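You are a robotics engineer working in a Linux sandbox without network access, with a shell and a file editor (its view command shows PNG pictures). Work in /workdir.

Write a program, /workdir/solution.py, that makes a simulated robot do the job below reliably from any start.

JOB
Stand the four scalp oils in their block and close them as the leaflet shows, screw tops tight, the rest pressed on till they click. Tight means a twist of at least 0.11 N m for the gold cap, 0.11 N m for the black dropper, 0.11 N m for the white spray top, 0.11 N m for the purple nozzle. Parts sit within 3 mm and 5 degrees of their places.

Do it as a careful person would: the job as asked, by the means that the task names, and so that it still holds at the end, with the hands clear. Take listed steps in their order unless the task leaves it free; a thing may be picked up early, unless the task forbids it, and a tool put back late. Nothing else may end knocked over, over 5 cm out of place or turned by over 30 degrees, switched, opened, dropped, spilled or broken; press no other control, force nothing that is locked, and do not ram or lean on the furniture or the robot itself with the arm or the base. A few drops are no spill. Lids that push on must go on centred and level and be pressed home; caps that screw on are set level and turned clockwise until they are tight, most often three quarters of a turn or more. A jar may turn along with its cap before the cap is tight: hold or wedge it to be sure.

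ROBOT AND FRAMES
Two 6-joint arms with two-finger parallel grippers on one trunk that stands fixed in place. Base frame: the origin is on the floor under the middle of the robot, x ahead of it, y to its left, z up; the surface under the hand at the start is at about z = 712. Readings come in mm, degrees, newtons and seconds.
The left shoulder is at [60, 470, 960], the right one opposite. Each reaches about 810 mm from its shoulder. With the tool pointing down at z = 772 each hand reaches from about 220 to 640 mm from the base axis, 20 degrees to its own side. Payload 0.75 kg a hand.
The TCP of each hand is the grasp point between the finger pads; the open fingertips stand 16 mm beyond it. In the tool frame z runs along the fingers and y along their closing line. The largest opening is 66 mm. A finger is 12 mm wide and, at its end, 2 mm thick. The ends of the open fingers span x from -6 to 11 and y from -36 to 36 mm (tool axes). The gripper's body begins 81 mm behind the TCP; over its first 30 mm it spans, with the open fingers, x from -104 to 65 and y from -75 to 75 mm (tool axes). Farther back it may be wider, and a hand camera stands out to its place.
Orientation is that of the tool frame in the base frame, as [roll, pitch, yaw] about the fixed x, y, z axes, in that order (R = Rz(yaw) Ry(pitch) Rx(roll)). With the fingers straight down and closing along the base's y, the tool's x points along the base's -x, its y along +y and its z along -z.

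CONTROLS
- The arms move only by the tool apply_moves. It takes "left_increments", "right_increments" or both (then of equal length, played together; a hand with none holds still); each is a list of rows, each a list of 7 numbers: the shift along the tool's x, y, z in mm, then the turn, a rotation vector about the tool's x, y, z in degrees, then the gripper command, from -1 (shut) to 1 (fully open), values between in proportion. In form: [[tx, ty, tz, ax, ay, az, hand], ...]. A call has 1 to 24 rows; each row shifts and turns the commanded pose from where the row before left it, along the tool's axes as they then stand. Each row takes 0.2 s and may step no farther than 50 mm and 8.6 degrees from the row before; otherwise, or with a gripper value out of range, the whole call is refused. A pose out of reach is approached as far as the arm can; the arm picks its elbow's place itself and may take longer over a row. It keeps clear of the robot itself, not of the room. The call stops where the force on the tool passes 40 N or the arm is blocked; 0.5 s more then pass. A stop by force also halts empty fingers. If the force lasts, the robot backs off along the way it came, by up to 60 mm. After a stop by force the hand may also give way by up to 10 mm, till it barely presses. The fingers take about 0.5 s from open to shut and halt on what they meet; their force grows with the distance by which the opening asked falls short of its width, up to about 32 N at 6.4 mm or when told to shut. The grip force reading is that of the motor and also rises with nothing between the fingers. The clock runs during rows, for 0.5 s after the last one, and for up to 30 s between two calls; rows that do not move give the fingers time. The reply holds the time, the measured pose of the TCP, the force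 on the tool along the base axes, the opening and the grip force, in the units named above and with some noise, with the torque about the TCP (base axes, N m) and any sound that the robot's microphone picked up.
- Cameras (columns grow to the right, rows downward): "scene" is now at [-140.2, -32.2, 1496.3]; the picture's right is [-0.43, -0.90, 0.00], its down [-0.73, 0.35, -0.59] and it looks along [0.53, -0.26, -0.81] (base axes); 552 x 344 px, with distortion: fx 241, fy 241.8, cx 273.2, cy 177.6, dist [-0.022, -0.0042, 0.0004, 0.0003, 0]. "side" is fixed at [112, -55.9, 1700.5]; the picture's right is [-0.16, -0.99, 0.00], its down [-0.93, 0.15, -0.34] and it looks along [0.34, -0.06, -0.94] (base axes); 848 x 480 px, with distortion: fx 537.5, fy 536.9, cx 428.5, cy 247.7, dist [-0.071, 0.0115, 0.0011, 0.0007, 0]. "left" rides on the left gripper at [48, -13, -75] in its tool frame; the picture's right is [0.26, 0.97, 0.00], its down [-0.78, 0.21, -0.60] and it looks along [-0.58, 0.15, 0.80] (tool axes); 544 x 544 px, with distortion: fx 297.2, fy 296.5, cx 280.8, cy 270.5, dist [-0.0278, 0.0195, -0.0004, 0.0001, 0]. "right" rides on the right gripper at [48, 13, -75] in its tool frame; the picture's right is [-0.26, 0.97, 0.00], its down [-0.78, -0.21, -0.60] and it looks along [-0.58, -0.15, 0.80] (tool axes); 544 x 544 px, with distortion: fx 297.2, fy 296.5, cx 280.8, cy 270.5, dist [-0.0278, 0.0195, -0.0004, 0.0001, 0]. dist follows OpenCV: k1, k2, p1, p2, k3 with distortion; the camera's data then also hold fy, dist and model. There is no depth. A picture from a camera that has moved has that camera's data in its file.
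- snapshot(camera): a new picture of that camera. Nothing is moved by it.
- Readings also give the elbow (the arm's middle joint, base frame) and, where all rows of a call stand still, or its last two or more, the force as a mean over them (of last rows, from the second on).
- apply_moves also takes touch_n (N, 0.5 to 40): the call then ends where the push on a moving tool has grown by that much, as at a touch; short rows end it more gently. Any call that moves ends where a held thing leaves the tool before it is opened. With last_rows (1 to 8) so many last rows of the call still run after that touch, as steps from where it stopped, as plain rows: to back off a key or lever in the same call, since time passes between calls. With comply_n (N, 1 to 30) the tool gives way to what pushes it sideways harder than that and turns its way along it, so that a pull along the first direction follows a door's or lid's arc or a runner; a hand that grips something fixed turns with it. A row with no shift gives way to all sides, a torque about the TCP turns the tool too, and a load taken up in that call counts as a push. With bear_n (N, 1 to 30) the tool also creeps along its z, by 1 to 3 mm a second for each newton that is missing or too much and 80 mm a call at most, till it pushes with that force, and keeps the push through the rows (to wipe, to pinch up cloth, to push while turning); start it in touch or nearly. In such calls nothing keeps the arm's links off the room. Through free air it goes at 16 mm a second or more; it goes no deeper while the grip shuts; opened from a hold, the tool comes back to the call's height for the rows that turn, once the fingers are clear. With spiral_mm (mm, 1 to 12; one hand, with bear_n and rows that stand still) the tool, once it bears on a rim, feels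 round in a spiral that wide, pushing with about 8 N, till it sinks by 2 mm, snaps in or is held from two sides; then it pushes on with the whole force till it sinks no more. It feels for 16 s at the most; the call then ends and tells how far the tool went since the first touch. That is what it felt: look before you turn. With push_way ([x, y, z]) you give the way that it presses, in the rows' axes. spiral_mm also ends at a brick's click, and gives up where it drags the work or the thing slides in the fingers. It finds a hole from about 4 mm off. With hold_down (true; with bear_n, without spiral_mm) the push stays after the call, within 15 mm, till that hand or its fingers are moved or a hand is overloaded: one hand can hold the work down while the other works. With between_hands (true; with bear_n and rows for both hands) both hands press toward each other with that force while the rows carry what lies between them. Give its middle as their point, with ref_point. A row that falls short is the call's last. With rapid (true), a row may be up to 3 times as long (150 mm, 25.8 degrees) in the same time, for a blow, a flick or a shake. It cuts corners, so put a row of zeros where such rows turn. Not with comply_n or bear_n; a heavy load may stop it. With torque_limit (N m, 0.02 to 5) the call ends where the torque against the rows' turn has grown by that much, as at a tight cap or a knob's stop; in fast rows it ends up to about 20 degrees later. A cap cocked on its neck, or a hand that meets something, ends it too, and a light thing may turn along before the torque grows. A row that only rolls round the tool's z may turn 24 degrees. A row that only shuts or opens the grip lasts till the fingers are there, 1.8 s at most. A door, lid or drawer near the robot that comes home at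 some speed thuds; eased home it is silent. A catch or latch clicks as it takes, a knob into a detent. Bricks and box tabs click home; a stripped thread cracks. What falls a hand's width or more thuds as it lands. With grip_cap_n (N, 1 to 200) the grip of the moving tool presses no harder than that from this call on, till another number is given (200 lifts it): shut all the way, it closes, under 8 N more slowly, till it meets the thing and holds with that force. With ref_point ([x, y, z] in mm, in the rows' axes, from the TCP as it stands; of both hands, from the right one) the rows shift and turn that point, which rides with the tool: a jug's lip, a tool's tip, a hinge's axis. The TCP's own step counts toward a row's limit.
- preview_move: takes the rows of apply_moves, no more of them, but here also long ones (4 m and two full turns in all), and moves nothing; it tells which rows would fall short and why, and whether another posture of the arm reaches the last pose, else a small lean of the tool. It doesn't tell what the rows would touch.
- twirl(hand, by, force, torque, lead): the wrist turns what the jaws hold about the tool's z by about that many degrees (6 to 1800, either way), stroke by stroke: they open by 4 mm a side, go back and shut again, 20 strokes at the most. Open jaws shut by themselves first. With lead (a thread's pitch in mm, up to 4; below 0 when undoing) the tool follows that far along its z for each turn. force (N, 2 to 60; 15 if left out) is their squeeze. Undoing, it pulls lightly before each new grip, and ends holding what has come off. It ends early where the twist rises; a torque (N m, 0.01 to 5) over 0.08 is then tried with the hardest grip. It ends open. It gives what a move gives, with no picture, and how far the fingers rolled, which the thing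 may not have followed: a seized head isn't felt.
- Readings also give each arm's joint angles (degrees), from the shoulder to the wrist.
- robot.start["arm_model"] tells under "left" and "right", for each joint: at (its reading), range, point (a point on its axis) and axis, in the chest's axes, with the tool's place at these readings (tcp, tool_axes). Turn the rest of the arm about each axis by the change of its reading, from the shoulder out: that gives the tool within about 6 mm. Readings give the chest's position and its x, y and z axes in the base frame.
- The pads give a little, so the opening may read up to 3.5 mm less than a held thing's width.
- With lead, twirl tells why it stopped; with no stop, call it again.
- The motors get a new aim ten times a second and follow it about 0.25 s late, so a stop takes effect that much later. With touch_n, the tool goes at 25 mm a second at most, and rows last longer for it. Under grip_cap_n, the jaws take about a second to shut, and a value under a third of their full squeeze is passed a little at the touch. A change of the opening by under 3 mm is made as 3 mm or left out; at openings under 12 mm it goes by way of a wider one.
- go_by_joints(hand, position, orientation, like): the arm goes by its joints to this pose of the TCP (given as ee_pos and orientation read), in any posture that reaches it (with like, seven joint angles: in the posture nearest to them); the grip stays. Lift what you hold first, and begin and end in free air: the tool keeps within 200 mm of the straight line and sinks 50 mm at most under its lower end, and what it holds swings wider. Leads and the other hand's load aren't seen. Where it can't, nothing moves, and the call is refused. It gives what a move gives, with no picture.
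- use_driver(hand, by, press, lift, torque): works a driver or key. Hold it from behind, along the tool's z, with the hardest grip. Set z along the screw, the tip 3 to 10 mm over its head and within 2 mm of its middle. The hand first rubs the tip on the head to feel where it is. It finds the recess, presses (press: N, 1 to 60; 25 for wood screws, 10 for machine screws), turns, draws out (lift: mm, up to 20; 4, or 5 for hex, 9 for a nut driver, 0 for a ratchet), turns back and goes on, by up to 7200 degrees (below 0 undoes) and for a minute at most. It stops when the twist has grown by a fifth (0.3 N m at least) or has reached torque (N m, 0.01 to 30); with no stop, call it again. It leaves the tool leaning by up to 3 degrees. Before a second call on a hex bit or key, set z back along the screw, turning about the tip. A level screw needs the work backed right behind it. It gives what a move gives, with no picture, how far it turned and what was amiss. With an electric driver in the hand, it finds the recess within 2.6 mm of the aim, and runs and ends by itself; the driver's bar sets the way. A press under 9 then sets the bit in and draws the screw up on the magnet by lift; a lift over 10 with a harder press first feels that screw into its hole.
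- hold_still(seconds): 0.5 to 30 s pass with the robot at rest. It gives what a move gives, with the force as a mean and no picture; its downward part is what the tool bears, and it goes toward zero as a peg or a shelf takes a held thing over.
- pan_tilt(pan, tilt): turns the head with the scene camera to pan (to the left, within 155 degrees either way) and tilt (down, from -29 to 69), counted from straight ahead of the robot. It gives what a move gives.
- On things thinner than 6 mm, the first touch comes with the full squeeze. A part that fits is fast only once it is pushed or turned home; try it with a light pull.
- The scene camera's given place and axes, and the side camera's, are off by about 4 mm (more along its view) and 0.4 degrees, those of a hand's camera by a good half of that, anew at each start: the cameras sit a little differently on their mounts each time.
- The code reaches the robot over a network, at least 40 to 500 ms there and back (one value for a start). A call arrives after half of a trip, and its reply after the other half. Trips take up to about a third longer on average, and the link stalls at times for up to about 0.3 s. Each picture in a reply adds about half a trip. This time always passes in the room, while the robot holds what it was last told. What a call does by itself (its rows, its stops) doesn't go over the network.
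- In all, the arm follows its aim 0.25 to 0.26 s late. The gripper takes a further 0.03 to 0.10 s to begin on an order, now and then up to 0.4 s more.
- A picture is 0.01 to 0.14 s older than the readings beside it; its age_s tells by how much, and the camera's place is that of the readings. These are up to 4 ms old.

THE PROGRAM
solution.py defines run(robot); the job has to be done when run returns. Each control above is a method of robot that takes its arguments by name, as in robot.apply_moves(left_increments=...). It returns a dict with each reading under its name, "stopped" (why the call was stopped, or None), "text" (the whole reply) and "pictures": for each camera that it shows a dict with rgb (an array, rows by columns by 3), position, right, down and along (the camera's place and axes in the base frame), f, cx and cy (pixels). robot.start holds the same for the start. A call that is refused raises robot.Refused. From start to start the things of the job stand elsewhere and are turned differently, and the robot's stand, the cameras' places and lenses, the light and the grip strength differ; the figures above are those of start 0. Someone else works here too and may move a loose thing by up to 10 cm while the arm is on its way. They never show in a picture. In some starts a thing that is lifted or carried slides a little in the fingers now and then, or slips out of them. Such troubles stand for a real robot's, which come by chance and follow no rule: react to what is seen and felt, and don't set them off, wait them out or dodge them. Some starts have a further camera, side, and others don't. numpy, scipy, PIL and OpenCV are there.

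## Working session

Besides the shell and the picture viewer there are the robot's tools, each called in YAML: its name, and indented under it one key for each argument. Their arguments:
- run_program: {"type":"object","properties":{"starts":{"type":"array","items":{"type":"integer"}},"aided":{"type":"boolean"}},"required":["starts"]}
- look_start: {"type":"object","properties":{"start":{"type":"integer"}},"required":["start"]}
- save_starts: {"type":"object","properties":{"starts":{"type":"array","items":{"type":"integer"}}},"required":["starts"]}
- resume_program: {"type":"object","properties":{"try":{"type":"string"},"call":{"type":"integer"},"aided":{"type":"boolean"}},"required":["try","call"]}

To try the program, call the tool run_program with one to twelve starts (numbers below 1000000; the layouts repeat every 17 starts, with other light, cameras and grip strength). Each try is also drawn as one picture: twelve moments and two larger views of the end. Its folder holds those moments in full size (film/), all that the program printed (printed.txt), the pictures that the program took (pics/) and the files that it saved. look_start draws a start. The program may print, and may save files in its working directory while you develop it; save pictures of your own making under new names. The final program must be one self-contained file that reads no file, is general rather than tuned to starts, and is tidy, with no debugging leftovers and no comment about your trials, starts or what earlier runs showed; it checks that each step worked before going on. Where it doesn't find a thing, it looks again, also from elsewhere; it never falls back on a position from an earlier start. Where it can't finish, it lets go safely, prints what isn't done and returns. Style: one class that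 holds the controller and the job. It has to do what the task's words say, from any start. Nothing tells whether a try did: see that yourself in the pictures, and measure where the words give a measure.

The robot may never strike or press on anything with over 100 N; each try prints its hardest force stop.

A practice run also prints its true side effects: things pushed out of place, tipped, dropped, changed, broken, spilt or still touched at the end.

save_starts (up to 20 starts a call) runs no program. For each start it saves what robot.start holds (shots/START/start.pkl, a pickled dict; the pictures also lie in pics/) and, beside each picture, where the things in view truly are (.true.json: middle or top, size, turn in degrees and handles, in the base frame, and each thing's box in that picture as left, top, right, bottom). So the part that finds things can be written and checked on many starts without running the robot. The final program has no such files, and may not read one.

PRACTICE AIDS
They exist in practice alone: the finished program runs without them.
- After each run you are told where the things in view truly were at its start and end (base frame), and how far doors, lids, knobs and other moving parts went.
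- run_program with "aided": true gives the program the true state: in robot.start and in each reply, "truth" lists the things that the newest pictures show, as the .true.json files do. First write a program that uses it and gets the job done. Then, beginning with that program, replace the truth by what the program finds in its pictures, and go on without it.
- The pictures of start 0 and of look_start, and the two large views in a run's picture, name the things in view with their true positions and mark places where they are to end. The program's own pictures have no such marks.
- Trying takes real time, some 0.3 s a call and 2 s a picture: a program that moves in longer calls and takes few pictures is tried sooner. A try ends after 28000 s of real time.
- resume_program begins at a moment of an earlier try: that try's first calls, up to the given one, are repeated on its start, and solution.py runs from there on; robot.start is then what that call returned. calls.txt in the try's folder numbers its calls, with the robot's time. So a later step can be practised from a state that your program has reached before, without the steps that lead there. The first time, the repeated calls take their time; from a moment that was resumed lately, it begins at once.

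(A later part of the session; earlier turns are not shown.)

```bash
cd /workdir && cat src/m_robot.py src/n_plan.py
```

```text
# ---------------------------------------------------------------- the robot and its job

class Failed(Exception):
    """A step did not work."""


class GivenUp(Exception):
    """The job cannot be finished."""


class OilSet:
    """Drives the two arms and assembles the set."""

    def __init__(self, robot):
        self.robot = robot
        self.reply = robot.start
        self.arms = {hand: Record(error=np.zeros(18), aim=None, way=np.zeros(6), goal=read_joints(self.reply, hand),
                                  gap=OPEN, views=[], fingers=[], table=None, load=None)
                     for hand in HANDS}
        self.block = None
        self.parts = make_parts()
        self.stand = make_stand()
        self.clutter = np.zeros((0, 3))
        self.bare = None
        self.clicked = False
        self.surveys = 0
        self.mishaps = []
        self.fixtures = {'robot': box(shift(-130, 0, 735), (604, 1500, 200))}
        for hand in HANDS:
            self.fixtures[hand] = box(shift(SHOULDER[hand] - 60 * UP), (190, 190, 220), 95)
        self.active = None

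    # ------------------------------------------------------------ moving

    def joints(self, hand):
        return read_joints(self.reply, hand)

    def tool(self, hand):
        """Where the tool really is."""
        return tool_at(hand, self.joints(hand), self.arms[hand].error)

    def solve_joints(self, hand, poses):
        return joints_for(hand, poses, self.arms[hand].error)

    @staticmethod
    def lag(q, way, push=(0, 0, 0)):
        """How far the aim must lead the joints: for gravity, the tool's push (N) and friction."""
        load = gravity_torques(q) - jacobian(q)[:3].T @ push / 1000
        return JOINT_FRICTION * way + JOINT_GIVE * (GEAR_LOSS * np.abs(load) * way - load)

    def play(self, hand, goals, gap=None, rest=1, push=0.0, **options):
        """Takes the joints through the goals, one row each, pushing down; gives why it was stopped, if it was."""
        arm = self.arms[hand]
        arm.gap = arm.gap if gap is None else float(np.clip(gap, 0, OPEN))
        if arm.aim is None and len(goals):
            self.take_aim(hand)
        steps, push = [], UP * ((arm.load.part.weight if arm.load else 0) - push)
        for goal in goals:
            arm.way = np.clip(arm.way + (goal - arm.goal) / (0.03 * DEG), -1, 1)
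            arm.goal = goal
            aim = tool_at(hand, goal + self.lag(goal, arm.way, push))
            step = step_of(inverse(arm.aim) @ aim)
            count = int(max(norm(step[:3]) / 49, norm(step[3:]) / (8.5 * DEG))) + 1
            for pose in between(arm.aim, aim, count):
                steps.append(step_of(inverse(arm.aim) @ pose))
                arm.aim = pose
        rows = [[*map(float, step / [1, 1, 1, DEG, DEG, DEG]), arm.gap / OPEN * 2 - 1]
                for step in steps + [np.zeros(6)] * rest]
        for first in range(0, len(rows), 24):
            self.reply = self.robot.apply_moves(**{hand + '_increments': rows[first:first + 24]}, **options)
            self.clicked |= any(word in line for line in self.reply['text'].splitlines() if line.startswith('heard')
                                for word in ('snap', 'click'))
            stopped = self.reply['stopped']
            if stopped:
                arm.aim, arm.goal = None, self.joints(hand)
            if arm.load and (self.reply[hand + '_finger_gap'] < arm.load.least_gap or 'left the tool' in (stopped or '')):
                self.lose(hand)
            if stopped:
                return stopped
        return None

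    def move(self, hand, goals, **options):
        stopped = self.play(hand, goals, **options)
        if stopped:
            raise self.mishap(hand, f'the {hand} arm was {stopped}')

    def mishap(self, hand, text):
        """A failure that later plans avoid by putting the tool elsewhere."""
        self.mishaps.append(self.tool(hand))
        self.arms[hand].aim = None
        return Failed(text)

    def lose(self, hand):
        arm = self.arms[hand]
        part, part.pose, part.state, arm.load = arm.load.part, None, None, None
        raise Failed(f'the {part.name} left the fingers')

    def take_aim(self, hand):
        """Sets the commanded pose anew; it is unknown at the start and after the robot has acted by itself."""
        arm = self.arms[hand]
        arm.goal, arm.way = self.joints(hand), np.zeros(6)
        arm.aim = tool_at(hand, arm.goal + self.lag(arm.goal, arm.way))
        self.reply = self.robot.go_by_joints(
            hand=hand, position=arm.aim[:3, 3].tolist(), like=list(self.reply[hand + '_joint angles']),
            orientation=Rotation.from_matrix(arm.aim[:3, :3]).as_euler('xyz', degrees=True).tolist())

    def shortfall(self, hand):
        """The step from the tool's goal to where it is."""
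        return step_of(inverse(tool_at(hand, self.arms[hand].goal)) @ tool_at(hand, self.joints(hand)))

    def trim(self, hand, share):
        """Puts a share of the tool's distance from its goal down to a wrong notion of the commanded pose."""
        arm, step = self.arms[hand], self.shortfall(hand)
        if norm(step[:3]) > 12:
            raise self.mishap(hand, f'something holds up the {hand} arm')
        arm.aim = arm.aim @ pose_of(step * share)

    def joint_path(self, hand, start, end, pace=42.0):
        """Joint goals from start (left out) to end, each within a row's step of the one before."""
        shares = np.linspace(0, 1, 41)
        poses = tool_at(hand, start + (end - start) * shares[:, None])
        turns = Rotation.from_matrix((inverse(poses[:-1]) @ poses[1:])[:, :3, :3]).magnitude()
        cost = np.cumsum(np.r_[0, np.maximum(norm(np.diff(poses[:, :3, 3], axis=0)) / pace, turns / (8 * DEG)) + 1e-6])
        marks = np.linspace(0, cost[-1], int(cost[-1]) + 2)[1:]
        return start + (end - start) * np.interp(marks, cost, shares)[:, None]

    def line_path(self, hand, end, pace=15.0):
        """Joint goals that take the tool straight to the pose."""
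        arm = self.arms[hand]
        start = tool_at(hand, arm.goal, arm.error)
        step = step_of(inverse(start) @ end)
        count = int(max(norm(step[:3]) / pace, norm(step[3:]) / (min(pace, 16) * DEG / 2))) + 1
        return self.solve_joints(hand, between(start, end, count))

    # ------------------------------------------------------------ looking

    def snapshot(self, hand):
        raw = self.robot.snapshot(camera=hand)['pictures'][hand]
        return make_picture(raw, self.reply, hand, self.arms[hand].error)

    def fit_fingers(self, picture):
        """Matches the fingertips in the picture, which tells how the camera sits on the gripper."""
        arm, model = self.arms[picture.hand], finger_edges(picture.gap)
        seat = arm.error[12:]
        for reach in (22, 12, 6, 3):
            edges = find_edges(picture, pose_of(seat) @ CAMERA_MOUNT[picture.hand], model, reach, np.ones_like(picture.clear))
            seat = solve(lambda x: misses(picture, pose_of(x) @ CAMERA_MOUNT[picture.hand], edges), seat,
                         ERROR_SPREAD[12:], ERROR_SPREAD[12:], reach / 4)
        arm.fingers.append((picture, edges))
        arm.error[12:] = seat

    def calibrate(self):
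        """Fits both arms' errors and the block's place to all matched edges."""
        def unpack(x):
            return {'left': x[:18], 'right': x[18:36]}, shift(x[36], x[37], self.block[2, 3]) @ turn('z', x[38])

        def residuals(x):
            errors, block = unpack(x)
            parts = []
            for hand, arm in self.arms.items():
                parts += [misses(p, inverse(block) @ true_camera(p, errors[hand]), e) for p, e in arm.views]
                parts += [misses(p, pose_of(errors[hand][12:]) @ CAMERA_MOUNT[hand], e) for p, e in arm.fingers]
            return np.concatenate(parts)

        x = np.r_[self.arms['left'].error, self.arms['right'].error,
                  self.block[:2, 3], np.arctan2(self.block[1, 0], self.block[0, 0])]
        spread = np.r_[ERROR_SPREAD, ERROR_SPREAD, np.inf, np.inf, np.inf]
        for softness, rounds in ((20, 2), (3, 1), (0.5, 3)):
            x = solve(residuals, x, np.minimum(spread, np.r_[[9] * 38, DEG]), spread / 4, softness, rounds)
        errors, self.block = unpack(x)
        for hand, arm in self.arms.items():
            arm.error = errors[hand].copy()
        return np.median(np.abs(residuals(x)))

    def learn_from_block(self, picture):
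        """Adds a view of the block to the calibration."""
        if self.block is None:
            score, guess = match_block(picture, (480, 50), 320, np.arange(0, 360, 3) * DEG)
        else:
            yaw = np.arctan2(self.block[1, 0], self.block[0, 0])
            score, guess = match_block(picture, self.block[:3, 3], 90, yaw + np.arange(-16, 17, 2) * DEG)
        edges = fit_block(picture, guess) if score > 0.35 else None
        if edges is None:
            return False
        if self.block is None:
            self.block = shift(guess[:3, 3]) @ turn('z', np.arctan2(guess[1, 0], guess[0, 0]))
        self.arms[picture.hand].views.append((picture, edges))
        self.calibrate()
        return True

    def block_views(self, hand, picture, count):
        """Postures as unlike as can be that show the block from a safe height."""
        centre = self.block[:3, 3]
        poses = view_poses(hand, centre, (210, 260, 320), (-15, 0, 15, 30, 45, 60), range(-180, 180, 20), range(-80, 81, 20))
        q = self.solve_joints(hand, poses)
        good = joint_room(q) > 12 * DEG
        poses, q = poses[good], q[good]
        body = apply(poses, gripper_points(OPEN)[::3])
        pixels = project(picture, apply(self.block, BLOCK_EDGES.points[::6]), poses @ CAMERA_MOUNT[hand])
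        steep = unit((poses @ CAMERA_MOUNT[hand])[:, :3, 3] - centre)[:, 2]
        q = q[(body[..., 2].min(1) > TABLE + 165) & (body[..., 0].max(1) < centre[0] + 110) & (steep > 0.62)
              & (sample(picture.clear, pixels).mean(1) > 0.85)]
        chosen = [picture.joints]
        for _ in range(count if len(q) else 0):
            chosen.append(q[norm((q[:, None] - chosen) * [2, 1.5, 1.5, 1, 1, 0.6]).min(1).argmax()])
        route = [chosen.pop(0)]
        while chosen:
            route.append(chosen.pop(int(norm(np.array(chosen) - route[-1]).argmin())))
        return route[1:]

    def find_block(self, hand):
        for x, y in ((470, 50), (470, 200), (470, -100), (350, 50)):
            poses = view_poses(hand, np.array([x, y, TABLE + BLOCK_SIZE[2]]), (380,), (10, 20, 30), (0,))
            q = self.solve_joints(hand, poses)
            self.travel(hand, q[(joint_room(q) > 10 * DEG).argmax()], gap=OPEN)
            picture = self.snapshot(hand)
            self.fit_fingers(picture)
            if self.learn_from_block(picture):
                return picture
        raise Failed('the block was not found')

    def learn_arm(self, hand):
        """Finds the arm's errors from views of the block, and the table's colour in its camera."""
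        arm = self.arms[hand]
        for q in self.block_views(hand, self.find_block(hand), 8):
            self.travel(hand, q, rest=2)
            self.learn_from_block(self.snapshot(hand))
        if len(arm.views) < 5:
            raise Failed('the block was seen too seldom')
        spots = apply(self.block, vector(*grid(np.arange(-220, 150, 10), np.arange(-370, 371, 10)), -BLOCK_SIZE[2]))
        arm.table = np.median(np.concatenate([sample(p.rgb, project(p, spots))[sample(p.clear, project(p, spots)) > 0.99]
                                              for p, _ in arm.views]), 0)

    # ------------------------------------------------------------ planning

    def obstacles(self, *but):
        """Everything known on and around the table, without the given parts."""
        things = [box(shift(500, 0, TABLE - 50), (2000, 3000, 100))] + list(self.fixtures.values())
        if self.block is not None:
            things.append(box(self.block @ shift(0, 0, -BLOCK_SIZE[2] / 2), BLOCK_SIZE))
        for part in (self.stand, *self.parts.values()):
            if part.pose is not None and part.state != 'held' and not any(part is other for other in but):
                things += solids(part, part.pose)
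                if part is self.stand:
                    things.append(box(part.pose @ shift(0, 0, 40), (160, 40, 70)))
        return things

    def posture_cost(self, hand, poses, gap, obstacles, rise):
        """The cost of each tool pose, which must also be reachable that much higher."""
        cost = ramp(np.arccos(np.clip(-poses[:, 2, 2], -1, 1)), 55 * DEG) + ramp(poses[:, 2, 2] - 0.05, 0.07)
        cost[(poses[:, 2, 2] > 0.3) | (poses[:, 2, 3] + (poses[:, 2, :3] @ gripper_points(gap).T).min(1) < TABLE)] = np.inf
        for height, weight in ((0, 1.0), (rise, 0.4)):
            live = np.isfinite(cost)
            cost[live] += weight * strain(self.solve_joints(hand, shift(0, 0, height) @ poses[live]))
        live = np.isfinite(cost)
        cost[live] += crowding(poses[live], gap, obstacles)
        for pose in self.mishaps:
            cost += 4 * np.exp(-ramp(norm((poses - pose)[:, :3, 3]), 60) - ramp(norm((poses - pose)[:, :3, 2]), 0.3))
        return cost

    def grasp_costs(self, part, grasps, places, rise, obstacles, wanted=True):
        """For each place, hand and wanted kind of grasp: the cost of its best copy, and which copy that is."""
        costs = np.full((len(places), len(HANDS), len(grasps), 24), np.inf)
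        wanted = np.broadcast_to(wanted, costs.shape[1:3])
        for way, (h, hand) in itertools.product(part.holds, enumerate(HANDS)):
            kinds = [k for k, grasp in enumerate(grasps) if grasp.hold is way and wanted[h, k]]
            if kinds:
                poses = np.array(places)[:, None, None] @ np.array([grasps[k].poses for k in kinds])
                slant = np.abs(poses[..., 2, 1])
                level = slant < (0.1 if way.square else 0.55)
                cost = np.where(level, ramp(slant, 0.22), np.inf)
                cost[level] += self.posture_cost(hand, poses[level], way.width + 12, obstacles, rise)
                costs[:, h][:, kinds, :cost.shape[2]] = cost
        return costs.min(-1), costs.argmin(-1)

    def free_spots(self, obstacles, count=10):
        """Open places on the table around the block, spread out."""
        spots = self.bare + 20 * UP
        room = clearance(spots[:, None] + vector(*grid((-30, 30), (-30, 30)), 0), obstacles[1:])
        spots, chosen = spots[room >= min(45, np.percentile(room, 85))], []
        while len(chosen) < min(count, len(spots)):
            apart = norm(spots[:, None] - chosen).min(1) if chosen else -norm(spots - [330, 0, TABLE])
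            chosen.append(spots[apart.argmax()])
        return np.array(chosen)

    def plan(self, part, goal, rise, later=None):
        """The first transfer on the cheapest way to the goal, by way of the table if need be.

        With later, the obstacles of a later time, it is the transfer to make now so that the rest can wait."""
< truncated lines 292-294 >
...ose], self.rise_of(part), now),
                                                self.grasp_costs(part, grasps, [goal], rise, later or now)))
        extra = np.array([grasp.cost for grasp in grasps]) + 4.0
        if later or (costs[0] + costs[1] + extra).min() > 9:
            obstacles = now + (later or [])[1:]
            for x, y, _ in self.free_spots(obstacles):
                yaws = np.arange(0, part.period, 30) * DEG if 'standing' in part.rests else []
                places += [standing_pose(part, x, y, yaw) for yaw in yaws]
                states += ['standing'] * len(yaws)
                yaws = np.arange(0, 360, 24) * DEG if part.pose[2, 2] < 0.5 else []
                places += [lying_pose(part, x, y, yaw) for yaw in yaws]
                states += ['lying'] * len(yaws)
            if len(places) > 2:
                wanted = (costs < costs.min((1, 2), keepdims=True) + 3).any(0)
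                more = self.grasp_costs(part, grasps, places[2:], 50, obstacles, wanted)
                costs, copies = np.concatenate([costs, more[0]]), np.concatenate([copies, more[1]])
        steps = np.array([(cost + costs + extra).min((1, 2)) for cost in costs])
        if later:
            steps[0, 1] = np.inf
        left = np.where(np.arange(len(places)) == 1, 0, np.inf)
        for _ in range(2):
            left = np.minimum(left, (steps + left).min(1))
        to = 1 + (steps[0] + left)[1:].argmin()
        if not np.isfinite(steps[0, to] + left[to]):
            raise Failed(f'no way was found to move the {part.name}')
        h, k = np.unravel_index((costs[0] + costs[to] + extra).argmin(), costs[0].shape)
        grasp = grasps[k].poses[copies[0, h, k]]
        return Record(hand=HANDS[h], hold=grasps[k].hold, lean=grasps[k].lean, grasp=grasp, state=states[to],
                      place=places[to] @ grasps[k].poses[copies[to, h, k]] @ inverse(grasp), cost=steps[0, to] + left[to])

    def reach_cost(self, part, obstacles):
        """What the easiest grasp of the part costs among these obstacles."""
        grasps = grasps_of(part)
        return (self.grasp_costs(part, grasps, [part.pose], 45, obstacles)[0] + [g.cost for g in grasps]).min()

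    def rise_of(self, part):
        """How far the part must be lifted to come free."""
        return 15 - part.low if part.state in ('racked', 'set') and part.low < -20 else 45

    # ------------------------------------------------------------ going places

    def carried_points(self, hand):
        arm = self.arms[hand]
        points = gripper_points(arm.gap if arm.load is None else arm.load.hold.width)
        return points if arm.load is None else np.r_[points, apply(arm.load.pose, arm.load.part.points)]

    def keep_upright(self, hand, goals):
        """Turns the tool about the wrist so that the bottle in it stays upright."""
        arm = self.arms[hand]
        poses = tool_at(hand, goals, arm.error) @ shift(0, 0, -HAND_LENGTH)
        axes = poses[:, :3, :3] @ arm.load.pose[:3, 2]
        righting = Rotation.from_rotvec(unit(np.cross(axes, UP)) * angle_between(axes, UP)[:, None])
        poses[:, :3, :3] = righting.as_matrix() @ poses[:, :3, :3]
        return self.solve_joints(hand, poses @ shift(0, 0, HAND_LENGTH))

    def raised(self, hand, q, height):
        """The posture with the tool that much higher, drawn in toward the shoulder if that is out of reach."""
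        pose = shift(0, 0, height) @ tool_at(hand, q, self.arms[hand].error)
        inward = -np.array([np.cos(q[0]), np.sin(q[0]), 0])
        options = self.solve_joints(hand, shift(inward * np.arange(0, 60, 10)[:, None]) @ pose)
        good = (joint_room(options) > 0) & (np.abs(options - q).max(1) < 70 * DEG)
        return options[good.argmax()] if good.any() else q - [0, min(height / 400, 0.5), 0, 0, 0, 0]

    def route(self, hand, end):
        """Joint goals to the end posture that pass over everything on the table."""
        arm, points, obstacles = self.arms[hand], self.carried_points(hand), self.obstacles()
        upright = arm.load is not None and arm.load.part.period == 90 and arm.load.upright
        lowest = [apply(tool_at(hand, q, arm.error), points)[:, 2].min() for q in (arm.goal, end)]
        needed = min(25, clearance(apply(tool_at(hand, np.array([arm.goal, end]), arm.error), points), obstacles).min() - 4)
        best = None
        for level, pull in itertools.product((135, 165, 210, 270), (0, 25)):
            ups = [self.raised(hand, q, TABLE + level - low) if low < TABLE + level else q
                   for q, low in zip((arm.goal, end), lowest)]
            middle = (ups[0] + ups[1]) / 2 + np.array([0, -pull, pull, 0, 0, 0]) * DEG
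            stations = [arm.goal, ups[0], *([middle] if pull else []), ups[1], end]
            legs = [self.joint_path(hand, a, b) for a, b in zip(stations, stations[1:]) if np.abs(a - b).max() > 1e-6]
            goals = np.concatenate(legs or [[end]])
            if upright:
                goals[:-1] = self.keep_upright(hand, goals)[:-1]
            fine = np.r_[goals, (goals[1:] + goals[:-1]) / 2]
            room = clearance(apply(tool_at(hand, fine, arm.error), points), obstacles).min()
            smooth = np.abs(np.diff(np.r_[[arm.goal], goals], axis=0)).max() < 45 * DEG
            score = room if smooth and joint_room(goals).min() > -3 * DEG else -np.inf
            if best is None or score > best[0]:
                best = (score, goals)
            if score >= needed:
                break
        if best[0] < min(needed, 6):
            raise Failed('no free way for the arm')
        return best[1]

    def travel(self, hand, end, gap=None, rest=1):
        """Takes the arm to a posture, after the other one has made room."""
        if self.active not in (None, hand):
            self.park(self.active)
        self.active = hand
        self.move(hand, self.route(hand, end), gap=gap, rest=rest)
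        if norm(self.shortfall(hand)[:3]) > 10:
            self.take_aim(hand)
            self.move(hand, [end], rest=rest)
        self.trim(hand, 0.7)

    def park(self, hand):
        self.active = None
        self.travel(hand, self.solve_joints(hand, tool_pose(SHOULDER[hand] + [240, 20 * SIDE[hand], 60], 0)), rest=0)
        self.active = None

    def slide(self, hand, pose, pace=15.0, **options):
        """Moves the tool straight to the pose."""
        self.move(hand, self.line_path(hand, pose, pace), **options)

    def settle(self, hand, pose, point=(0, 0, 12), tolerance=0.9, tries=5):
        """Repeats the aim until the given point of the tool is where the pose puts it."""
        arm, point = self.arms[hand], np.r_[point, 1]
        goal = self.solve_joints(hand, pose)
        for _ in range(tries):
            off = ((self.tool(hand) - pose) @ point)[:3]
            if norm(off * [1, 1, 0.7]) < tolerance:
                break
            self.trim(hand, 0.35)
            arm.goal, arm.way = goal, np.clip((goal - self.joints(hand)) / (0.06 * DEG), -1, 1)
            self.move(hand, [goal], rest=0)

    # ------------------------------------------------------------ finding things

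    def look(self, hand):
        """A picture with its colours sorted."""
        picture = self.snapshot(hand)
        picture.shares = colour_shares(picture, self.arms[hand].table)
        return picture

    def look_at(self, target, distance, toward, *but):
        """A picture of the target, as nearly as may be from the direction toward, by the hand that gets there best."""
        options = []
        for hand in HANDS:
            poses = view_poses(hand, target, distance * np.array([0.85, 1, 1.25]), range(-45, 76, 15),
                               range(-180, 180, 30), range(-90, 91, 30))
            q, eyes = self.solve_joints(hand, poses), (poses @ CAMERA_MOUNT[hand])[:, :3, 3]
            cost = (strain(q) + ramp(angle_between(eyes - target, np.array(toward, float)), 10 * DEG)
                    + ramp(norm(eyes - target) - distance, distance / 5) + 0.3 * norm(q - self.arms[hand].goal)
                    + 12 * hidden(eyes, target, self.obstacles(*but)[1:]) + 1.5 * (hand != self.active))
            live = np.isfinite(cost)
            cost[live] += np.where(clearance(apply(poses[live], gripper_points(OPEN)), self.obstacles()) > 35, 0, np.inf)
            options.append((cost.min(), hand, q[cost.argmin()]))
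        cost, hand, q = min(options, key=lambda option: option[0])
        if not np.isfinite(cost):
            raise Failed('no place to look from')
        self.travel(hand, q, gap=OPEN, rest=2)
        return self.look(hand)

    def survey(self):
        """Looks over the whole workplace, maps what stands on it and gives the pictures."""
        far, near = ((70, (-0.55, 0, 0.83), 400), (-130, (0.1, 0, 1), 320))
        aside, self.surveys = (0, 70, -70)[self.surveys % 3], self.surveys + 1
        stations = [(y + aside, *way) for y in (230, 20, -190, -400) for way in (far, near)]
        stations.append((-540, -40 + aside, (-0.2, 0.45, 0.87), 400))
        if 'clutter' not in self.fixtures:
            self.fixtures['low'] = box(shift(600, 0, TABLE), (900, 2000, 250))
            self.fixtures['far'] = box(self.block @ shift(650, 0, 0), (1000, 2000, 520))
        pictures, points = [], []
        for y, x, toward, distance in stations:
            first = self.look_at(apply(self.block, np.array([[x, y, -BLOCK_SIZE[2]]]))[0], distance, toward)
            stereo, across = [first], unit(first.camera[:3, 0] * [1, 1, 0])
            for way in (across, np.cross(UP, across)):
                self.slide(first.hand, shift(way * -28 * np.sign(way[0])) @ first.tool, rest=2)
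                stereo.append(self.snapshot(first.hand))
            pictures.append(first)
            points.append(surface_points(stereo))
        self.fixtures.pop('low', None)
        self.fixtures.pop('far', None)
        self.clutter = np.concatenate(points)
        self.tidy_clutter(self.obstacles())
        spots = apply(self.block, vector(*grid(np.arange(-190, 61, 20), np.arange(-340, 301, 20)), -BLOCK_SIZE[2]))
        likes = [picture.shares['table'] / np.float32(255) for picture in pictures]
        bare = colour_support(pictures, likes, spots[:, None] + vector(*grid((-30, 0, 30), (-30, 0, 30)), 0)).mean(1)
        self.bare = spots[bare > min(0.45, np.median(bare))]
        return pictures

    def tidy_clutter(self, known):
        """Drops the mapped points that belong to known things."""
        self.clutter = self.clutter[clearance(self.clutter[:, None], [o for o in known if o.field is None]) > 15]
        self.fixtures['clutter'] = cloud(self.clutter)

    def sightings(self, part, pictures, *guesses):
        """Where the pictures may show the part, the likeliest first: on the table, in the stand or in its place."""
        obstacles, (x, y) = self.obstacles(part), self.block[:2, 3]
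        spots = vector(*np.meshgrid(np.arange(170, x + 260, 4), np.arange(y - 560, y + 440, 4)), 0)
        fits = search(pictures, part, spots, obstacles)
        places = [(guess.state, guess.pose) for guess in guesses]
        if part.racks and self.stand.pose is not None:
            places += [('racked', pose) for pose in self.stand.pose @ STAND_HOLES]
        if part.seat is not None and (part.seat.on is None or self.parts[part.seat.on].done):
            places.append(('set', self.seat_of(part)))
        for state, pose in places:
            fits.append(fit_part(best_views(pictures, middle_of(part, pose), obstacles, 4), part, pose, SPREAD[state], obstacles))
            fits[-1].state = state
        for fit in fits:
            fit.score = fit.support * min(fit.sight / 1.2, 1)
        return sorted(fits, key=lambda fit: -fit.score)

    def locate(self, part, pictures):
        """Finds the part in the pictures and makes sure of it with two close looks."""
        guesses = [fit for fit in self.sightings(part, pictures)[:3] if fit.score > 0.15]
        for _ in range(5):
            if not guesses:
                break
            guess = guesses.pop(0)
            middle, axis = middle_of(part, guess.pose), guess.pose[:3, 2] * [1, 1, 0]
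            axis = unit(axis) if guess.state == 'lying' else np.array([0, 0.7, 0])
            close = [self.look_at(middle, 160 + part.stride * 6, axis * side + [-0.15, 0, 1], part) for side in (1, -1)]
            fit = self.sightings(part, close, guess)[0]
            if fit.score < 0.55:
                continue
            self.tidy_clutter(solids(part, guess.pose))
            if norm(middle_of(part, fit.pose) - middle) > 25:
                guesses.insert(0, fit)
                continue
            part.pose, part.state = fit.pose, fit.state
            if part.plain and fit.state != 'set' and upright_evidence(close, part, fit.pose, self.obstacles(part)) < 0:
                part.pose = fit.pose @ shift(0, 0, part.high) @ turn('x', np.pi)
            self.tidy_clutter(solids(part, part.pose))
            return True
        return False

    def find_missing(self, pictures=()):
        """Finds everything whose place is unknown; looks over the workplace anew if the pictures don't do."""
        for attempt in range(3):
            missing = [part for part in (self.stand, *self.parts.values()) if part.pose is None and part.state != 'held']
            if missing:
                pictures = pictures if pictures and not attempt else self.survey()
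                missing = [part for part in missing if not self.locate(part, pictures)]
            if not missing:
                return
        raise GivenUp('not found: ' + ', '.join(part.name for part in missing))

    def forget(self, part):
        """Marks the part's place as unknown; with a racked part, that of the stand and all in it."""
        rack = [self.stand] + [other for other in self.parts.values() if other.state == 'racked']
        for lost in rack if any(part is other for other in rack) else [part]:
            self.clutter = np.r_[self.clutter, np.repeat(apply(lost.pose, lost.skin), 8, 0)]
            lost.pose = lost.state = None

    def check_place(self, part, picture):
        """Fails if the picture should show the part and doesn't."""
        obstacles = self.obstacles(part)
        fit = fit_part([picture], part, part.pose, SPREAD[part.state], obstacles, reaches=(6, 3))
        colour = colour_support([picture], [likeness(picture, part)], apply(part.pose, part.skin), obstacles).mean()
        if fit.sight > 0.5 and fit.support < 0.15 and colour < 0.3:
            self.forget(part)
            raise Failed(f'the {part.name} is not where it was')

    def check_around(self, picture):
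        """Checks the places of the loose things near the hand."""
        for part in (self.stand, *self.parts.values()):
            if part.state in ('standing', 'lying') and norm(middle_of(part) - picture.tool[:3, 3]) < 220:
                self.check_place(part, picture)
```

```bash
cd /workdir && cat src/o_act.py src/p_close.py
```

```text
    # ------------------------------------------------------------ picking and placing

    def grip(self, hand, gap):
        self.play(hand, [], gap=gap, rest=2)

    def hover(self, grasp):
        """The tool's pose before and after a grasp."""
        return shift(0, 0, 35) @ grasp @ shift(0, 0, -25)

    def refit(self, part, pictures):
        """Measures a resting part afresh; fails if it isn't there in the last picture."""
        known = (part, part.pose, SPREAD[part.state], self.obstacles(part))
        last = fit_part(pictures[-1:], *known, reaches=(7, 3, 2), doubt=0.5)
        if last.support < 0.8:
            last = max(last, fit_part(pictures[-1:], *known, reaches=(14, 7, 3, 2)), key=lambda fit: fit.support)
        if last.sight > 0.4:
            moved = norm(middle_of(part, last.pose) - middle_of(part))
            if last.support < 0.45 or moved > (10 if len(pictures) == 1 else 5):
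                self.forget(part)
                raise Failed(f'the {part.name} is not where it was')
            part.pose = fit_part(pictures, *known, reaches=(5, 3, 2), doubt=0.5, start=last.pose).pose

    def pick(self, part, move):
        hand, way = move.hand, move.hold
        arm, rise = self.arms[hand], self.rise_of(part)
        self.travel(hand, self.solve_joints(hand, self.hover(part.pose @ move.grasp)), gap=OPEN)
        pictures = [self.look(hand)]
        self.refit(part, pictures)
        self.check_around(pictures[0])
        for height, pace in ((20, 15), (0, 7)):
            self.slide(hand, shift(0, 0, height) @ part.pose @ move.grasp, pace, gap=way.width + 12)
            self.trim(hand, 0.4)
            pictures.append(self.look(hand))
            self.refit(part, pictures)
        tool = part.pose @ move.grasp
        self.settle(hand, tool)
        self.grip(hand, way.width - part.squeeze)
        gap = self.reply[hand + '_finger_gap']
        if not way.width - min(4.5, part.squeeze - 1.5) < gap < way.width + 2:
            self.forget(part)
            raise Failed(f'the {part.name} was not gripped')
        pose = in_fingers(inverse(self.tool(hand)) @ part.pose, move.grasp)
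        arm.load = Record(part=part, hold=way, pose=pose, taken=pose, upright=part.pose[2, 2] > 0.5, views=[],
                          origin=(part.pose, part.state), spread='held', least_gap=gap - min(2.5, 0.6 * (gap - arm.gap)))
        part.state = 'held'
        self.slide(hand, shift(0, 0, rise) @ tool, pace=10)

    def look_at_load(self, hand):
        """Measures how the part sits in the fingers; gives the picture, with the part masked out."""
        load, picture = self.arms[hand].load, self.look(hand)
        view = Record(**{**vars(picture), 'camera': inverse(picture.tool) @ picture.camera})
        stay = fit_held([view], load, load.taken, load.spread, load.pose)
        if stay.support < 0.7:
            down = unit(-picture.tool[2, :3] * [1, 0, 1])
            slides = [shift(down * way) @ PADS @ turn('y', angle * DEG) @ inverse(PADS) @ load.pose
                      for way in (0, 4, 8, 13, -4) for angle in (0, -12, 12, -26, 26)]
            slid = max((fit_held([view], load, pose, 'slid', pose) for pose in slides), key=lambda fit: fit.support)
            if slid.support > max(stay.support + 0.2, 0.55):
                load.pose = slid.pose
                self.loosen(load)
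        load.views = load.views[-3:] + [view]
        load.pose = fit_held(load.views, load, load.taken, load.spread, load.pose).pose
        mask = np.ones(picture.clear.shape, np.uint8)
        for solid in load.part.pieces:
            fill_hull(mask, project(picture, apply(picture.tool @ load.pose, solid.points)), 0)
        picture.clear = picture.clear * cv2.erode(mask, np.ones((11, 11)))
        return picture

    @staticmethod
    def loosen(load):
        """Notes that the part may have moved in the fingers."""
        load.taken, load.spread, load.views = load.pose, 'slid', []

    def easiest(self, hand, places, rise, extra=0.0):
        """Of the places for the held part, the one that suits the arm best, and its cost."""
        load = self.arms[hand].load
        tools = np.array(places) @ inverse(load.pose)
        costs = self.posture_cost(hand, tools, load.hold.width + 12, self.obstacles(), rise)
        costs += extra + 0.5 * norm(self.solve_joints(hand, tools) - self.arms[hand].goal)
        return costs.argmin(), costs.min()

    def check_reach(self, hand, place):
        """Fails if the arm cannot put the held part on the place as it now sits in the fingers."""
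        load = self.arms[hand].load
        tool = place @ inverse(load.pose)
        room = clearance(apply(tool, gripper_points(load.hold.width)), self.obstacles())
        if room < 0 or joint_room(self.solve_joints(hand, tool)) < -DEG:
            raise Failed(f'the {load.part.name} has slid in the fingers')

    def bring(self, hand, place, rise):
        """Carries the held part to that far above the place."""
        self.travel(hand, self.solve_joints(hand, shift(0, 0, rise) @ place @ inverse(self.arms[hand].load.pose)))

    def poise(self, hand, place, height, tolerance):
        """Holds the part's foot still at that height over the place."""
        load = self.arms[hand].load
        tool = shift(0, 0, height) @ place @ inverse(load.pose)
        self.slide(hand, tool, pace=10, rest=0)
        foot = load.part.low if height > -load.part.low else 0
        self.settle(hand, tool, (load.pose @ [0, 0, foot, 1])[:3], tolerance)

    def height_over(self, hand, place):
        return (self.tool(hand) @ self.arms[hand].load.pose - place)[2, 3]

    def sink(self, hand, place, heights):
        """Lowers the held part to each height over the place in turn; False where something holds it up."""
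        for k, height in enumerate(heights):
            self.slide(hand, shift(0, 0, height) @ place @ inverse(self.arms[hand].load.pose), pace=4, rest=0)
            if self.height_over(hand, place) > height + (2.2 if k else 1.4):
                return False
        return True

    def release(self, hand, state):
        arm = self.arms[hand]
        load, arm.load = arm.load, None
        load.part.pose, load.part.state = self.tool(hand) @ load.pose, state
        arm.goal, arm.way = self.joints(hand), np.zeros(6)
        self.move(hand, [arm.goal], rest=0)
        self.grip(hand, load.hold.width + 12)
        self.withdraw(hand)

    def withdraw(self, hand):
        """Lifts the open fingers off a part."""
        tool = self.tool(hand)
        self.slide(hand, shift(0, 0, 20) @ tool, pace=10, rest=0)
        self.slide(hand, self.hover(tool), pace=10)

    def put_down(self, hand, place, state):
        """Sets the held part down on the table or back in the stand."""
        part = self.arms[hand].load.part
        self.bring(hand, place, 30 - part.low * (state == 'racked'))
        self.look_at_load(hand)
        self.check_reach(hand, place)
        if state == 'racked':
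            self.poise(hand, place, 4 - part.low, 0.7)
        self.poise(hand, place, 5, 1.5)
        self.sink(hand, place, (1.5, -1, -3.5))
        self.release(hand, state)
        part.pose = place

    def free_hand(self, hand):
        """Puts what the hand holds on a free spot, or back where it came from."""
        load = self.arms[hand].load
        part, options = load.part, [load.origin] if load.origin[1] != 'set' else []
        self.look_at_load(hand)
        for (x, y, _), state in itertools.product(self.free_spots(self.obstacles()), part.rests):
            if state == 'standing' or not (part.period == 90 and load.upright):
                options += [(pose @ turn('z', spin), state) for pose in resting_poses(part, state, x, y, TABLE)[::2]
                            for spin in np.arange(0, 360, 90 if part.period == 90 else 30 if state == 'lying' else 360) * DEG]
        lying = np.array([state == 'lying' for _, state in options])
        best, cost = self.easiest(hand, [pose for pose, _ in options], 50, 4.0 * lying * part.plain)
        if not np.isfinite(cost):
            raise Failed(f'no place was found for the {part.name}')
        self.put_down(hand, *options[best])

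    # ------------------------------------------------------------ setting parts on

    def seat_of(self, part):
        """Where the part rests once it is set on."""
        base = self.block if part.seat.on is None else self.parts[part.seat.on].pose
        return base @ shift(0, part.seat.aside, part.seat.rest)

    def measure_seat(self, part, pictures):
        """The part's seat as the pictures show it, measured on each thing under it in turn."""
        if part.seat.on is None:
            below = fit_pocket(pictures, self.block, part.seat.aside, self.obstacles(part)[1:])
            return below @ shift(0, part.seat.aside, part.seat.rest)
        base = self.parts[part.seat.on]
        guess = self.measure_seat(base, pictures) @ shift(0, 0, base.seat.home - base.seat.rest)
        fit = fit_part(pictures, base, guess, SPREAD['set'], self.obstacles(base, part), reaches=(7, 4, 2))
        return (fit.pose if fit.support > 0.3 else guess) @ shift(0, 0, part.seat.rest)

    def side_views(self, hand, picture, place):
        """Two tool poses beside the present one from which the camera sees the place past the held part."""
        part, moves = self.arms[hand].load.part, np.r_[CIRCLE * 30, CIRCLE * 16]
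        rim = place[:3, 3] + UP * (part.seat.gates[0] + part.low) + np.r_[CIRCLE * 12, CIRCLE * 22 - 14 * UP]
        poses = shift(moves) @ picture.tool
        seen = sample(picture.clear, project(picture, rim, shift(moves) @ picture.camera)).mean(1) + 0.1
        free = clearance(apply(poses, self.carried_points(hand)), self.obstacles()) > 6
        worth = seen * free * (joint_room(self.solve_joints(hand, poses)) > 2 * DEG)
        first = (worth * norm(moves) ** 0.3).argmax()
        second = (worth * norm(moves - moves[first]) ** 0.5).argmax()
        return [poses[k] for k in (first, second) if worth[k] > 0]

    def aim_at_seat(self, hand, pictures, place):
        """Looks again at the held part and its seat; gives the place measured afresh, turned as before."""
        part = self.arms[hand].load.part
        pictures.append(self.look_at_load(hand))
        measured = self.measure_seat(part, pictures[:3] + pictures[3:][-2:])
        yaw = wrap(step_of(measured @ inverse(place))[5], 90 * DEG) if part.period == 90 else 0.0
        place = shift(measured[:3, 3]) @ turn('z', yaw) @ shift(-place[:3, 3]) @ place
        self.check_reach(hand, place)
        return place

    def pass_gate(self, hand, pictures, place, gate):
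        """Lowers the held part past an edge, after the last one to its rest; where it catches, it tries round about."""
        load = self.arms[hand].load
        heights = gate - np.array([2.2, 4.5])
        if gate == load.part.seat.gates[-1]:
            heights = np.r_[heights, np.arange(gate - 8, 2, -6)]
        for k in range(load.part.tries):
            self.poise(hand, place, gate + 4.5, 2)
            place = self.aim_at_seat(hand, pictures, place)
            aside = (k > 1) * min(0.4 + k / 4, 2.2) * vector(np.cos(2.4 * k), np.sin(2.4 * k), 0)
            self.poise(hand, shift(aside) @ place, gate + 2.5, 0.6 if gate < 40 else 1.5)
            if self.sink(hand, shift(aside) @ place, heights):
                return shift(aside) @ place
            self.loosen(load)
        raise self.mishap(hand, f'the {load.part.name} would not go on')

    def insert(self, hand):
        """Sets the held part on its seat, presses it home if it is one that clicks, and lets go."""
        part = self.arms[hand].load.part
        gates, places = part.seat.gates, self.seat_of(part) @ turn('z', np.arange(0, 360, max(part.period, 5)) * DEG)
        best, cost = self.easiest(hand, places, part.seat.rise)
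        if not cost < 25:
            raise Failed(f'the {part.name} is held badly for its place')
        self.bring(hand, places[best], part.seat.rise)
        pictures, self.clicked = [self.look_at_load(hand)], False
        for pose in self.side_views(hand, pictures[0], places[best]):
            self.slide(hand, pose)
            pictures.append(self.look_at_load(hand))
        place = self.aim_at_seat(hand, pictures, places[best])
        self.poise(hand, place, part.seat.rise - 4, 3)
        for gate in gates:
            place = self.pass_gate(hand, pictures, place, gate)
        self.sink(hand, place, (0.5, -2))
        self.look_at_load(hand)
        if self.height_over(hand, place) > min(gates[-1] / 2, 4.5):
            raise Failed(f'the {part.name} did not go all the way down')
        self.press(hand, part.seat.forces)
        self.release(hand, 'set')
        part.pose = self.seat_of(part)

    # ------------------------------------------------------------ screwing and pressing

    def plan_strokes(self, part, leans=range(-60, 61, 10)):
        """The hand, the grasp and the angles about the cap's axis for the longest easy stroke."""
        way, obstacles, best = part.holds[0], self.obstacles(part), None
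        angles = np.arange(0, -720, -7.5) * DEG
        for hand, grasp in itertools.product(HANDS, grasps_of(part)):
            if grasp.hold is not way or grasp.past < max(way.pasts) or round(grasp.lean / DEG) not in leans:
                continue
            poses = part.pose @ turn('z', angles) @ grasp.poses[0]
            q = self.solve_joints(hand, poses)
            costs = self.posture_cost(hand, poses, way.width + 10, obstacles, 30)
            costs[1:][np.abs(np.diff(q, axis=0)).max(1) > 25 * DEG] = np.inf
            for count in (5, 7, 9, 13, 17, 23):
                windows = np.lib.stride_tricks.sliding_window_view(costs, count).max(1)
                score = windows.min() + 25 / (count - 1) + 3 * abs(grasp.lean)
                if best is None or score < best.score:
                    first = windows.argmin()
                    best = Record(score=score, hand=hand, hold=way, lean=grasp.lean, grasp=grasp.poses[0],
                                  angles=angles[first:first + count])
        if not np.isfinite(best.score):
            raise Failed(f'no way was found to turn the {part.name}')
        return best

    def seated_height(self, part, pictures):
        """The part's pose on its seat and how far above home it is; fails if it isn't there."""
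        rest = self.measure_seat(part, pictures)
        fits = [fit_part(pictures, part, rest @ shift(0, 0, z), (0.7, 0.7, 4, DEG, DEG, 3 * DEG), self.obstacles(part),
                         reaches=(7, 4, 2)) for z in (0, part.seat.home - part.seat.rest, 7)]
        fit = max(fits, key=lambda fit: fit.support)
        if fit.sight > 0.3 and fit.support < 0.35:
            self.forget(part)
            raise Failed(f'the {part.name} is not on its place')
        return fit.pose, (inverse(rest) @ fit.pose)[2, 3] + part.seat.rest - part.seat.home

    def screw(self, part):
        """Turns the cap clockwise, stroke by stroke, until the twist stops two strokes in a row, and draws it up."""
        move = self.plan_strokes(part)
        hand, width = move.hand, move.hold.width
        poses = part.pose @ turn('z', move.angles) @ move.grasp
        self.travel(hand, self.solve_joints(hand, self.hover(poses[0])), gap=OPEN)
        pose, _ = self.seated_height(part, [self.look(hand)])
        poses = shift((pose - part.pose)[:3, 3]) @ poses
        goals = self.solve_joints(hand, poses)
        self.slide(hand, shift(0, 0, 20) @ poses[0], gap=width + 12, rest=0)
        self.slide(hand, poses[0], pace=7, rest=0)
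        stops, twist, friction = 0, 0.0, None
        for _ in range(int(640 * DEG / np.ptp(move.angles)) + 7):
            self.settle(hand, poses[0], tolerance=1.3, tries=2)
            if stops >= 2 and friction is None:
                friction = self.turn_slowly(hand, goals)
                self.turn_back(hand, goals, width)
            self.grip(hand, width - part.squeeze)
            if self.reply[hand + '_finger_gap'] < width - 4.5:
                self.forget(part)
                raise Failed(f'the {part.name} was not gripped')
            if stops >= 2:
                twist, stops = np.sort(self.turn_slowly(hand, goals) - friction)[-3], 1
            else:
                stopped = self.play(hand, goals[1:], push=3, torque_limit=(0.08, TIGHT + 0.01)[stops], rest=0)
                stops = stops + 1 if stopped and 'torque' in stopped else 0
            self.turn_back(hand, goals, width)
            if twist >= TIGHT:
                break
        self.withdraw(hand)
        if twist < TIGHT:
            raise Failed(f'the {part.name} did not get tight')

    def turn_slowly(self, hand, goals):
        """Turns 30 degrees in small steps and gives the twist after each; on a tight cap the pads slide."""
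        twists = []
        for goal in np.stack([(goals[:4] + goals[1:5]) / 2, goals[1:5]], 1).reshape(-1, 6):
            self.move(hand, [goal], push=3, rest=0)
            twists.append(self.reply[hand + '_torque'][2])
        return np.array(twists)

    def turn_back(self, hand, goals, width):
        """Opens the fingers and goes back to the start of the stroke."""
        self.grip(hand, width + 10)
        back = goals[norm(goals - self.joints(hand)).argmin()::-1]
        self.move(hand, np.r_[back[:-1:2], back[-1:]], rest=0)

    def press(self, hand, forces):
        """Pushes down, harder each time, until there is a click or the fingers slide."""
        arm, tool = self.arms[hand], self.tool(hand)
        q = self.solve_joints(hand, tool)
        for force in forces:
            if self.clicked or norm((tool - self.tool(hand))[:3, 3]) > 5:
                break
            arm.goal, arm.way = q, np.clip((self.solve_joints(hand, shift(0, 0, -1) @ tool) - q) / (0.03 * DEG), -1, 1)
            if self.play(hand, [q], push=force, rest=2):
                break

    def push_home(self, part):
        """Presses the part on its seat with the fingertips until it clicks."""
        gap, top = 0.57 * part.holds[0].width, part.pieces[0].points[:, 2].max()
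        lean, heading = (angles * DEG for angles in grid(range(-60, 61, 10), range(0, 360, 15)))
        corner = np.clip(lean / (20 * DEG), -1, 1) * PAD_HALF
        poses = part.pose @ tool_pose(top * UP, heading, lean) @ shift(-PAD_X - corner, 0, -TIP)
        costs = np.array([self.posture_cost(hand, poses, gap, self.obstacles(part), 30) + 3 * abs(lean) for hand in HANDS])
        h, k = np.unravel_index(costs.argmin(), costs.shape)
        hand = HANDS[h]
        if not np.isfinite(costs[h, k]):
            raise Failed(f'no way was found to press the {part.name}')
        self.travel(hand, self.solve_joints(hand, self.hover(poses[k])), gap=OPEN)
        pose, height = self.seated_height(part, [self.look(hand)])
        if height > 4.5:
            raise Failed(f'the {part.name} is not level on its place')
        tool = shift((pose - part.pose)[:3, 3]) @ poses[k]
        self.slide(hand, shift(0, 0, 15) @ tool, gap=gap, rest=3)
        self.slide(hand, shift(0, 0, 5) @ tool, pace=5, rest=0)
        self.settle(hand, shift(0, 0, 5) @ tool, (0, 0, TIP), 0.7)
        self.slide(hand, shift(0, 0, -2) @ tool, pace=4)
        self.press(hand, part.seat.forces)
        self.slide(hand, self.hover(tool), pace=10)
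        if not self.clicked:
            raise Failed(f'the {part.name} did not click')

    # ------------------------------------------------------------ the job

    def inspect(self, part):
        """Looks at the part on its seat from two sides; fails unless it is home."""
        middle = middle_of(part, self.seat_of(part)) + UP * (20 if part.seat.on is None else 0)
        pictures = [self.look_at(middle, 170, (-0.7, side, 0.7), part) for side in (0.4, -0.4)]
        _, height = self.seated_height(part, pictures)
        if height > 2.5:
            raise Failed(f'the {part.name} stands {height:.1f} mm too high')

    def transfer(self, part, later=None):
        """Takes the part to its seat, or to a place on the table from which that goes better."""
        move = self.plan(part, self.goal_of(part), part.seat.rise, later)
        self.pick(part, move)
        if move.state == 'set':
            self.insert(move.hand)
        else:
            self.put_down(move.hand, move.place, move.state)

    def goal_of(self, part):
        """Where the part will be set on, once all under it is home."""
        base = self.parts.get(part.seat.on)
        below = self.block if base is None else self.goal_of(base) @ shift(0, 0, base.seat.home - base.seat.rest)
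        return below @ shift(0, part.seat.aside, part.seat.rest)

    def home_of(self, part):
        return self.goal_of(part) @ shift(0, 0, part.seat.home - part.seat.rest)

    def fetch_early(self, part):
        """Moves the part to an open place if the filled block would stand in the way of taking it."""
        parts = list(self.parts.values())
        earlier = parts[:[other is part for other in parts].index(True)]
        later = self.obstacles(part, *earlier) + [thing for other in earlier for thing in solids(other, self.home_of(other))]
        now = self.reach_cost(part, self.obstacles(part))
        if part.state != 'racked' and self.reach_cost(part, later) > max(now + 1, 3):
            self.transfer(part, later)

    def mount(self, part):
        """Does the leaflet's step for the part and checks it."""
        for _ in range(4):
            if part.state != 'set':
                self.transfer(part)
        if part.state != 'set':
            raise Failed(f'the {part.name} did not get to its place')
        if part.seat.on is not None and not part.seat.forces:
            self.screw(part)
        if part.seat.forces and not self.clicked:
            self.push_home(part)
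        self.inspect(part)
        part.pose, part.done = self.home_of(part), True

    def make_safe(self):
        """Brings the working hand out from among the things, and empties it."""
        hand = self.active
        if hand is None:
            return
        arm = self.arms[hand]
        if arm.load is None:
            self.grip(hand, min(max(arm.gap, self.reply[hand + '_finger_gap'] + 8), OPEN))
        arm.goal = self.joints(hand)
        rise = 50 - (arm.load.part.low if arm.load else 0)
        path = self.line_path(hand, shift(0, 0, rise) @ self.tool(hand), 10)
        if joint_room(path).min() < -2 * DEG:
            path = self.joint_path(hand, arm.goal, self.raised(hand, arm.goal, rise), 12)
        self.play(hand, path)
        if arm.load is not None:
            part = arm.load.part
            self.free_hand(hand)
            if part.plain:
                self.forget(part)

    def persist(self, step, *arguments):
        """Does a step; after a failure it frees the hand, finds what is missing and tries again."""
        for attempt in range(8):
            try:
                if attempt:
                    self.make_safe()
                    self.find_missing()
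                return step(*arguments)
            except (Failed, self.robot.Refused) as trouble:
                print(f'{self.reply["time_s"]:.0f} s: {trouble}')
        raise GivenUp('a step failed too often')

    def prepare(self):
        for hand in HANDS:
            self.park(hand)
        for hand in HANDS:
            if self.arms[hand].table is None:
                self.learn_arm(hand)

    def assemble(self):
        self.prepare()
        self.persist(self.find_missing)
        for part in self.parts.values():
            self.persist(self.fetch_early, part)
        for part in self.parts.values():
            self.persist(self.mount, part)

    def work(self):
        try:
            self.assemble()
        except (Failed, GivenUp, self.robot.Refused) as trouble:
            print('Stopped:', trouble)
        for step in (self.make_safe, lambda: self.active and self.park(self.active)):
            try:
                step()
            except (Failed, self.robot.Refused) as trouble:
                print('While clearing the hands:', trouble)
        left = [part.name for part in self.parts.values() if not part.done]
        print('Not done: ' + ', '.join(left) if left else 'All four oils stand closed in their block.')


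def run(robot):
    OilSet(robot).work()
```

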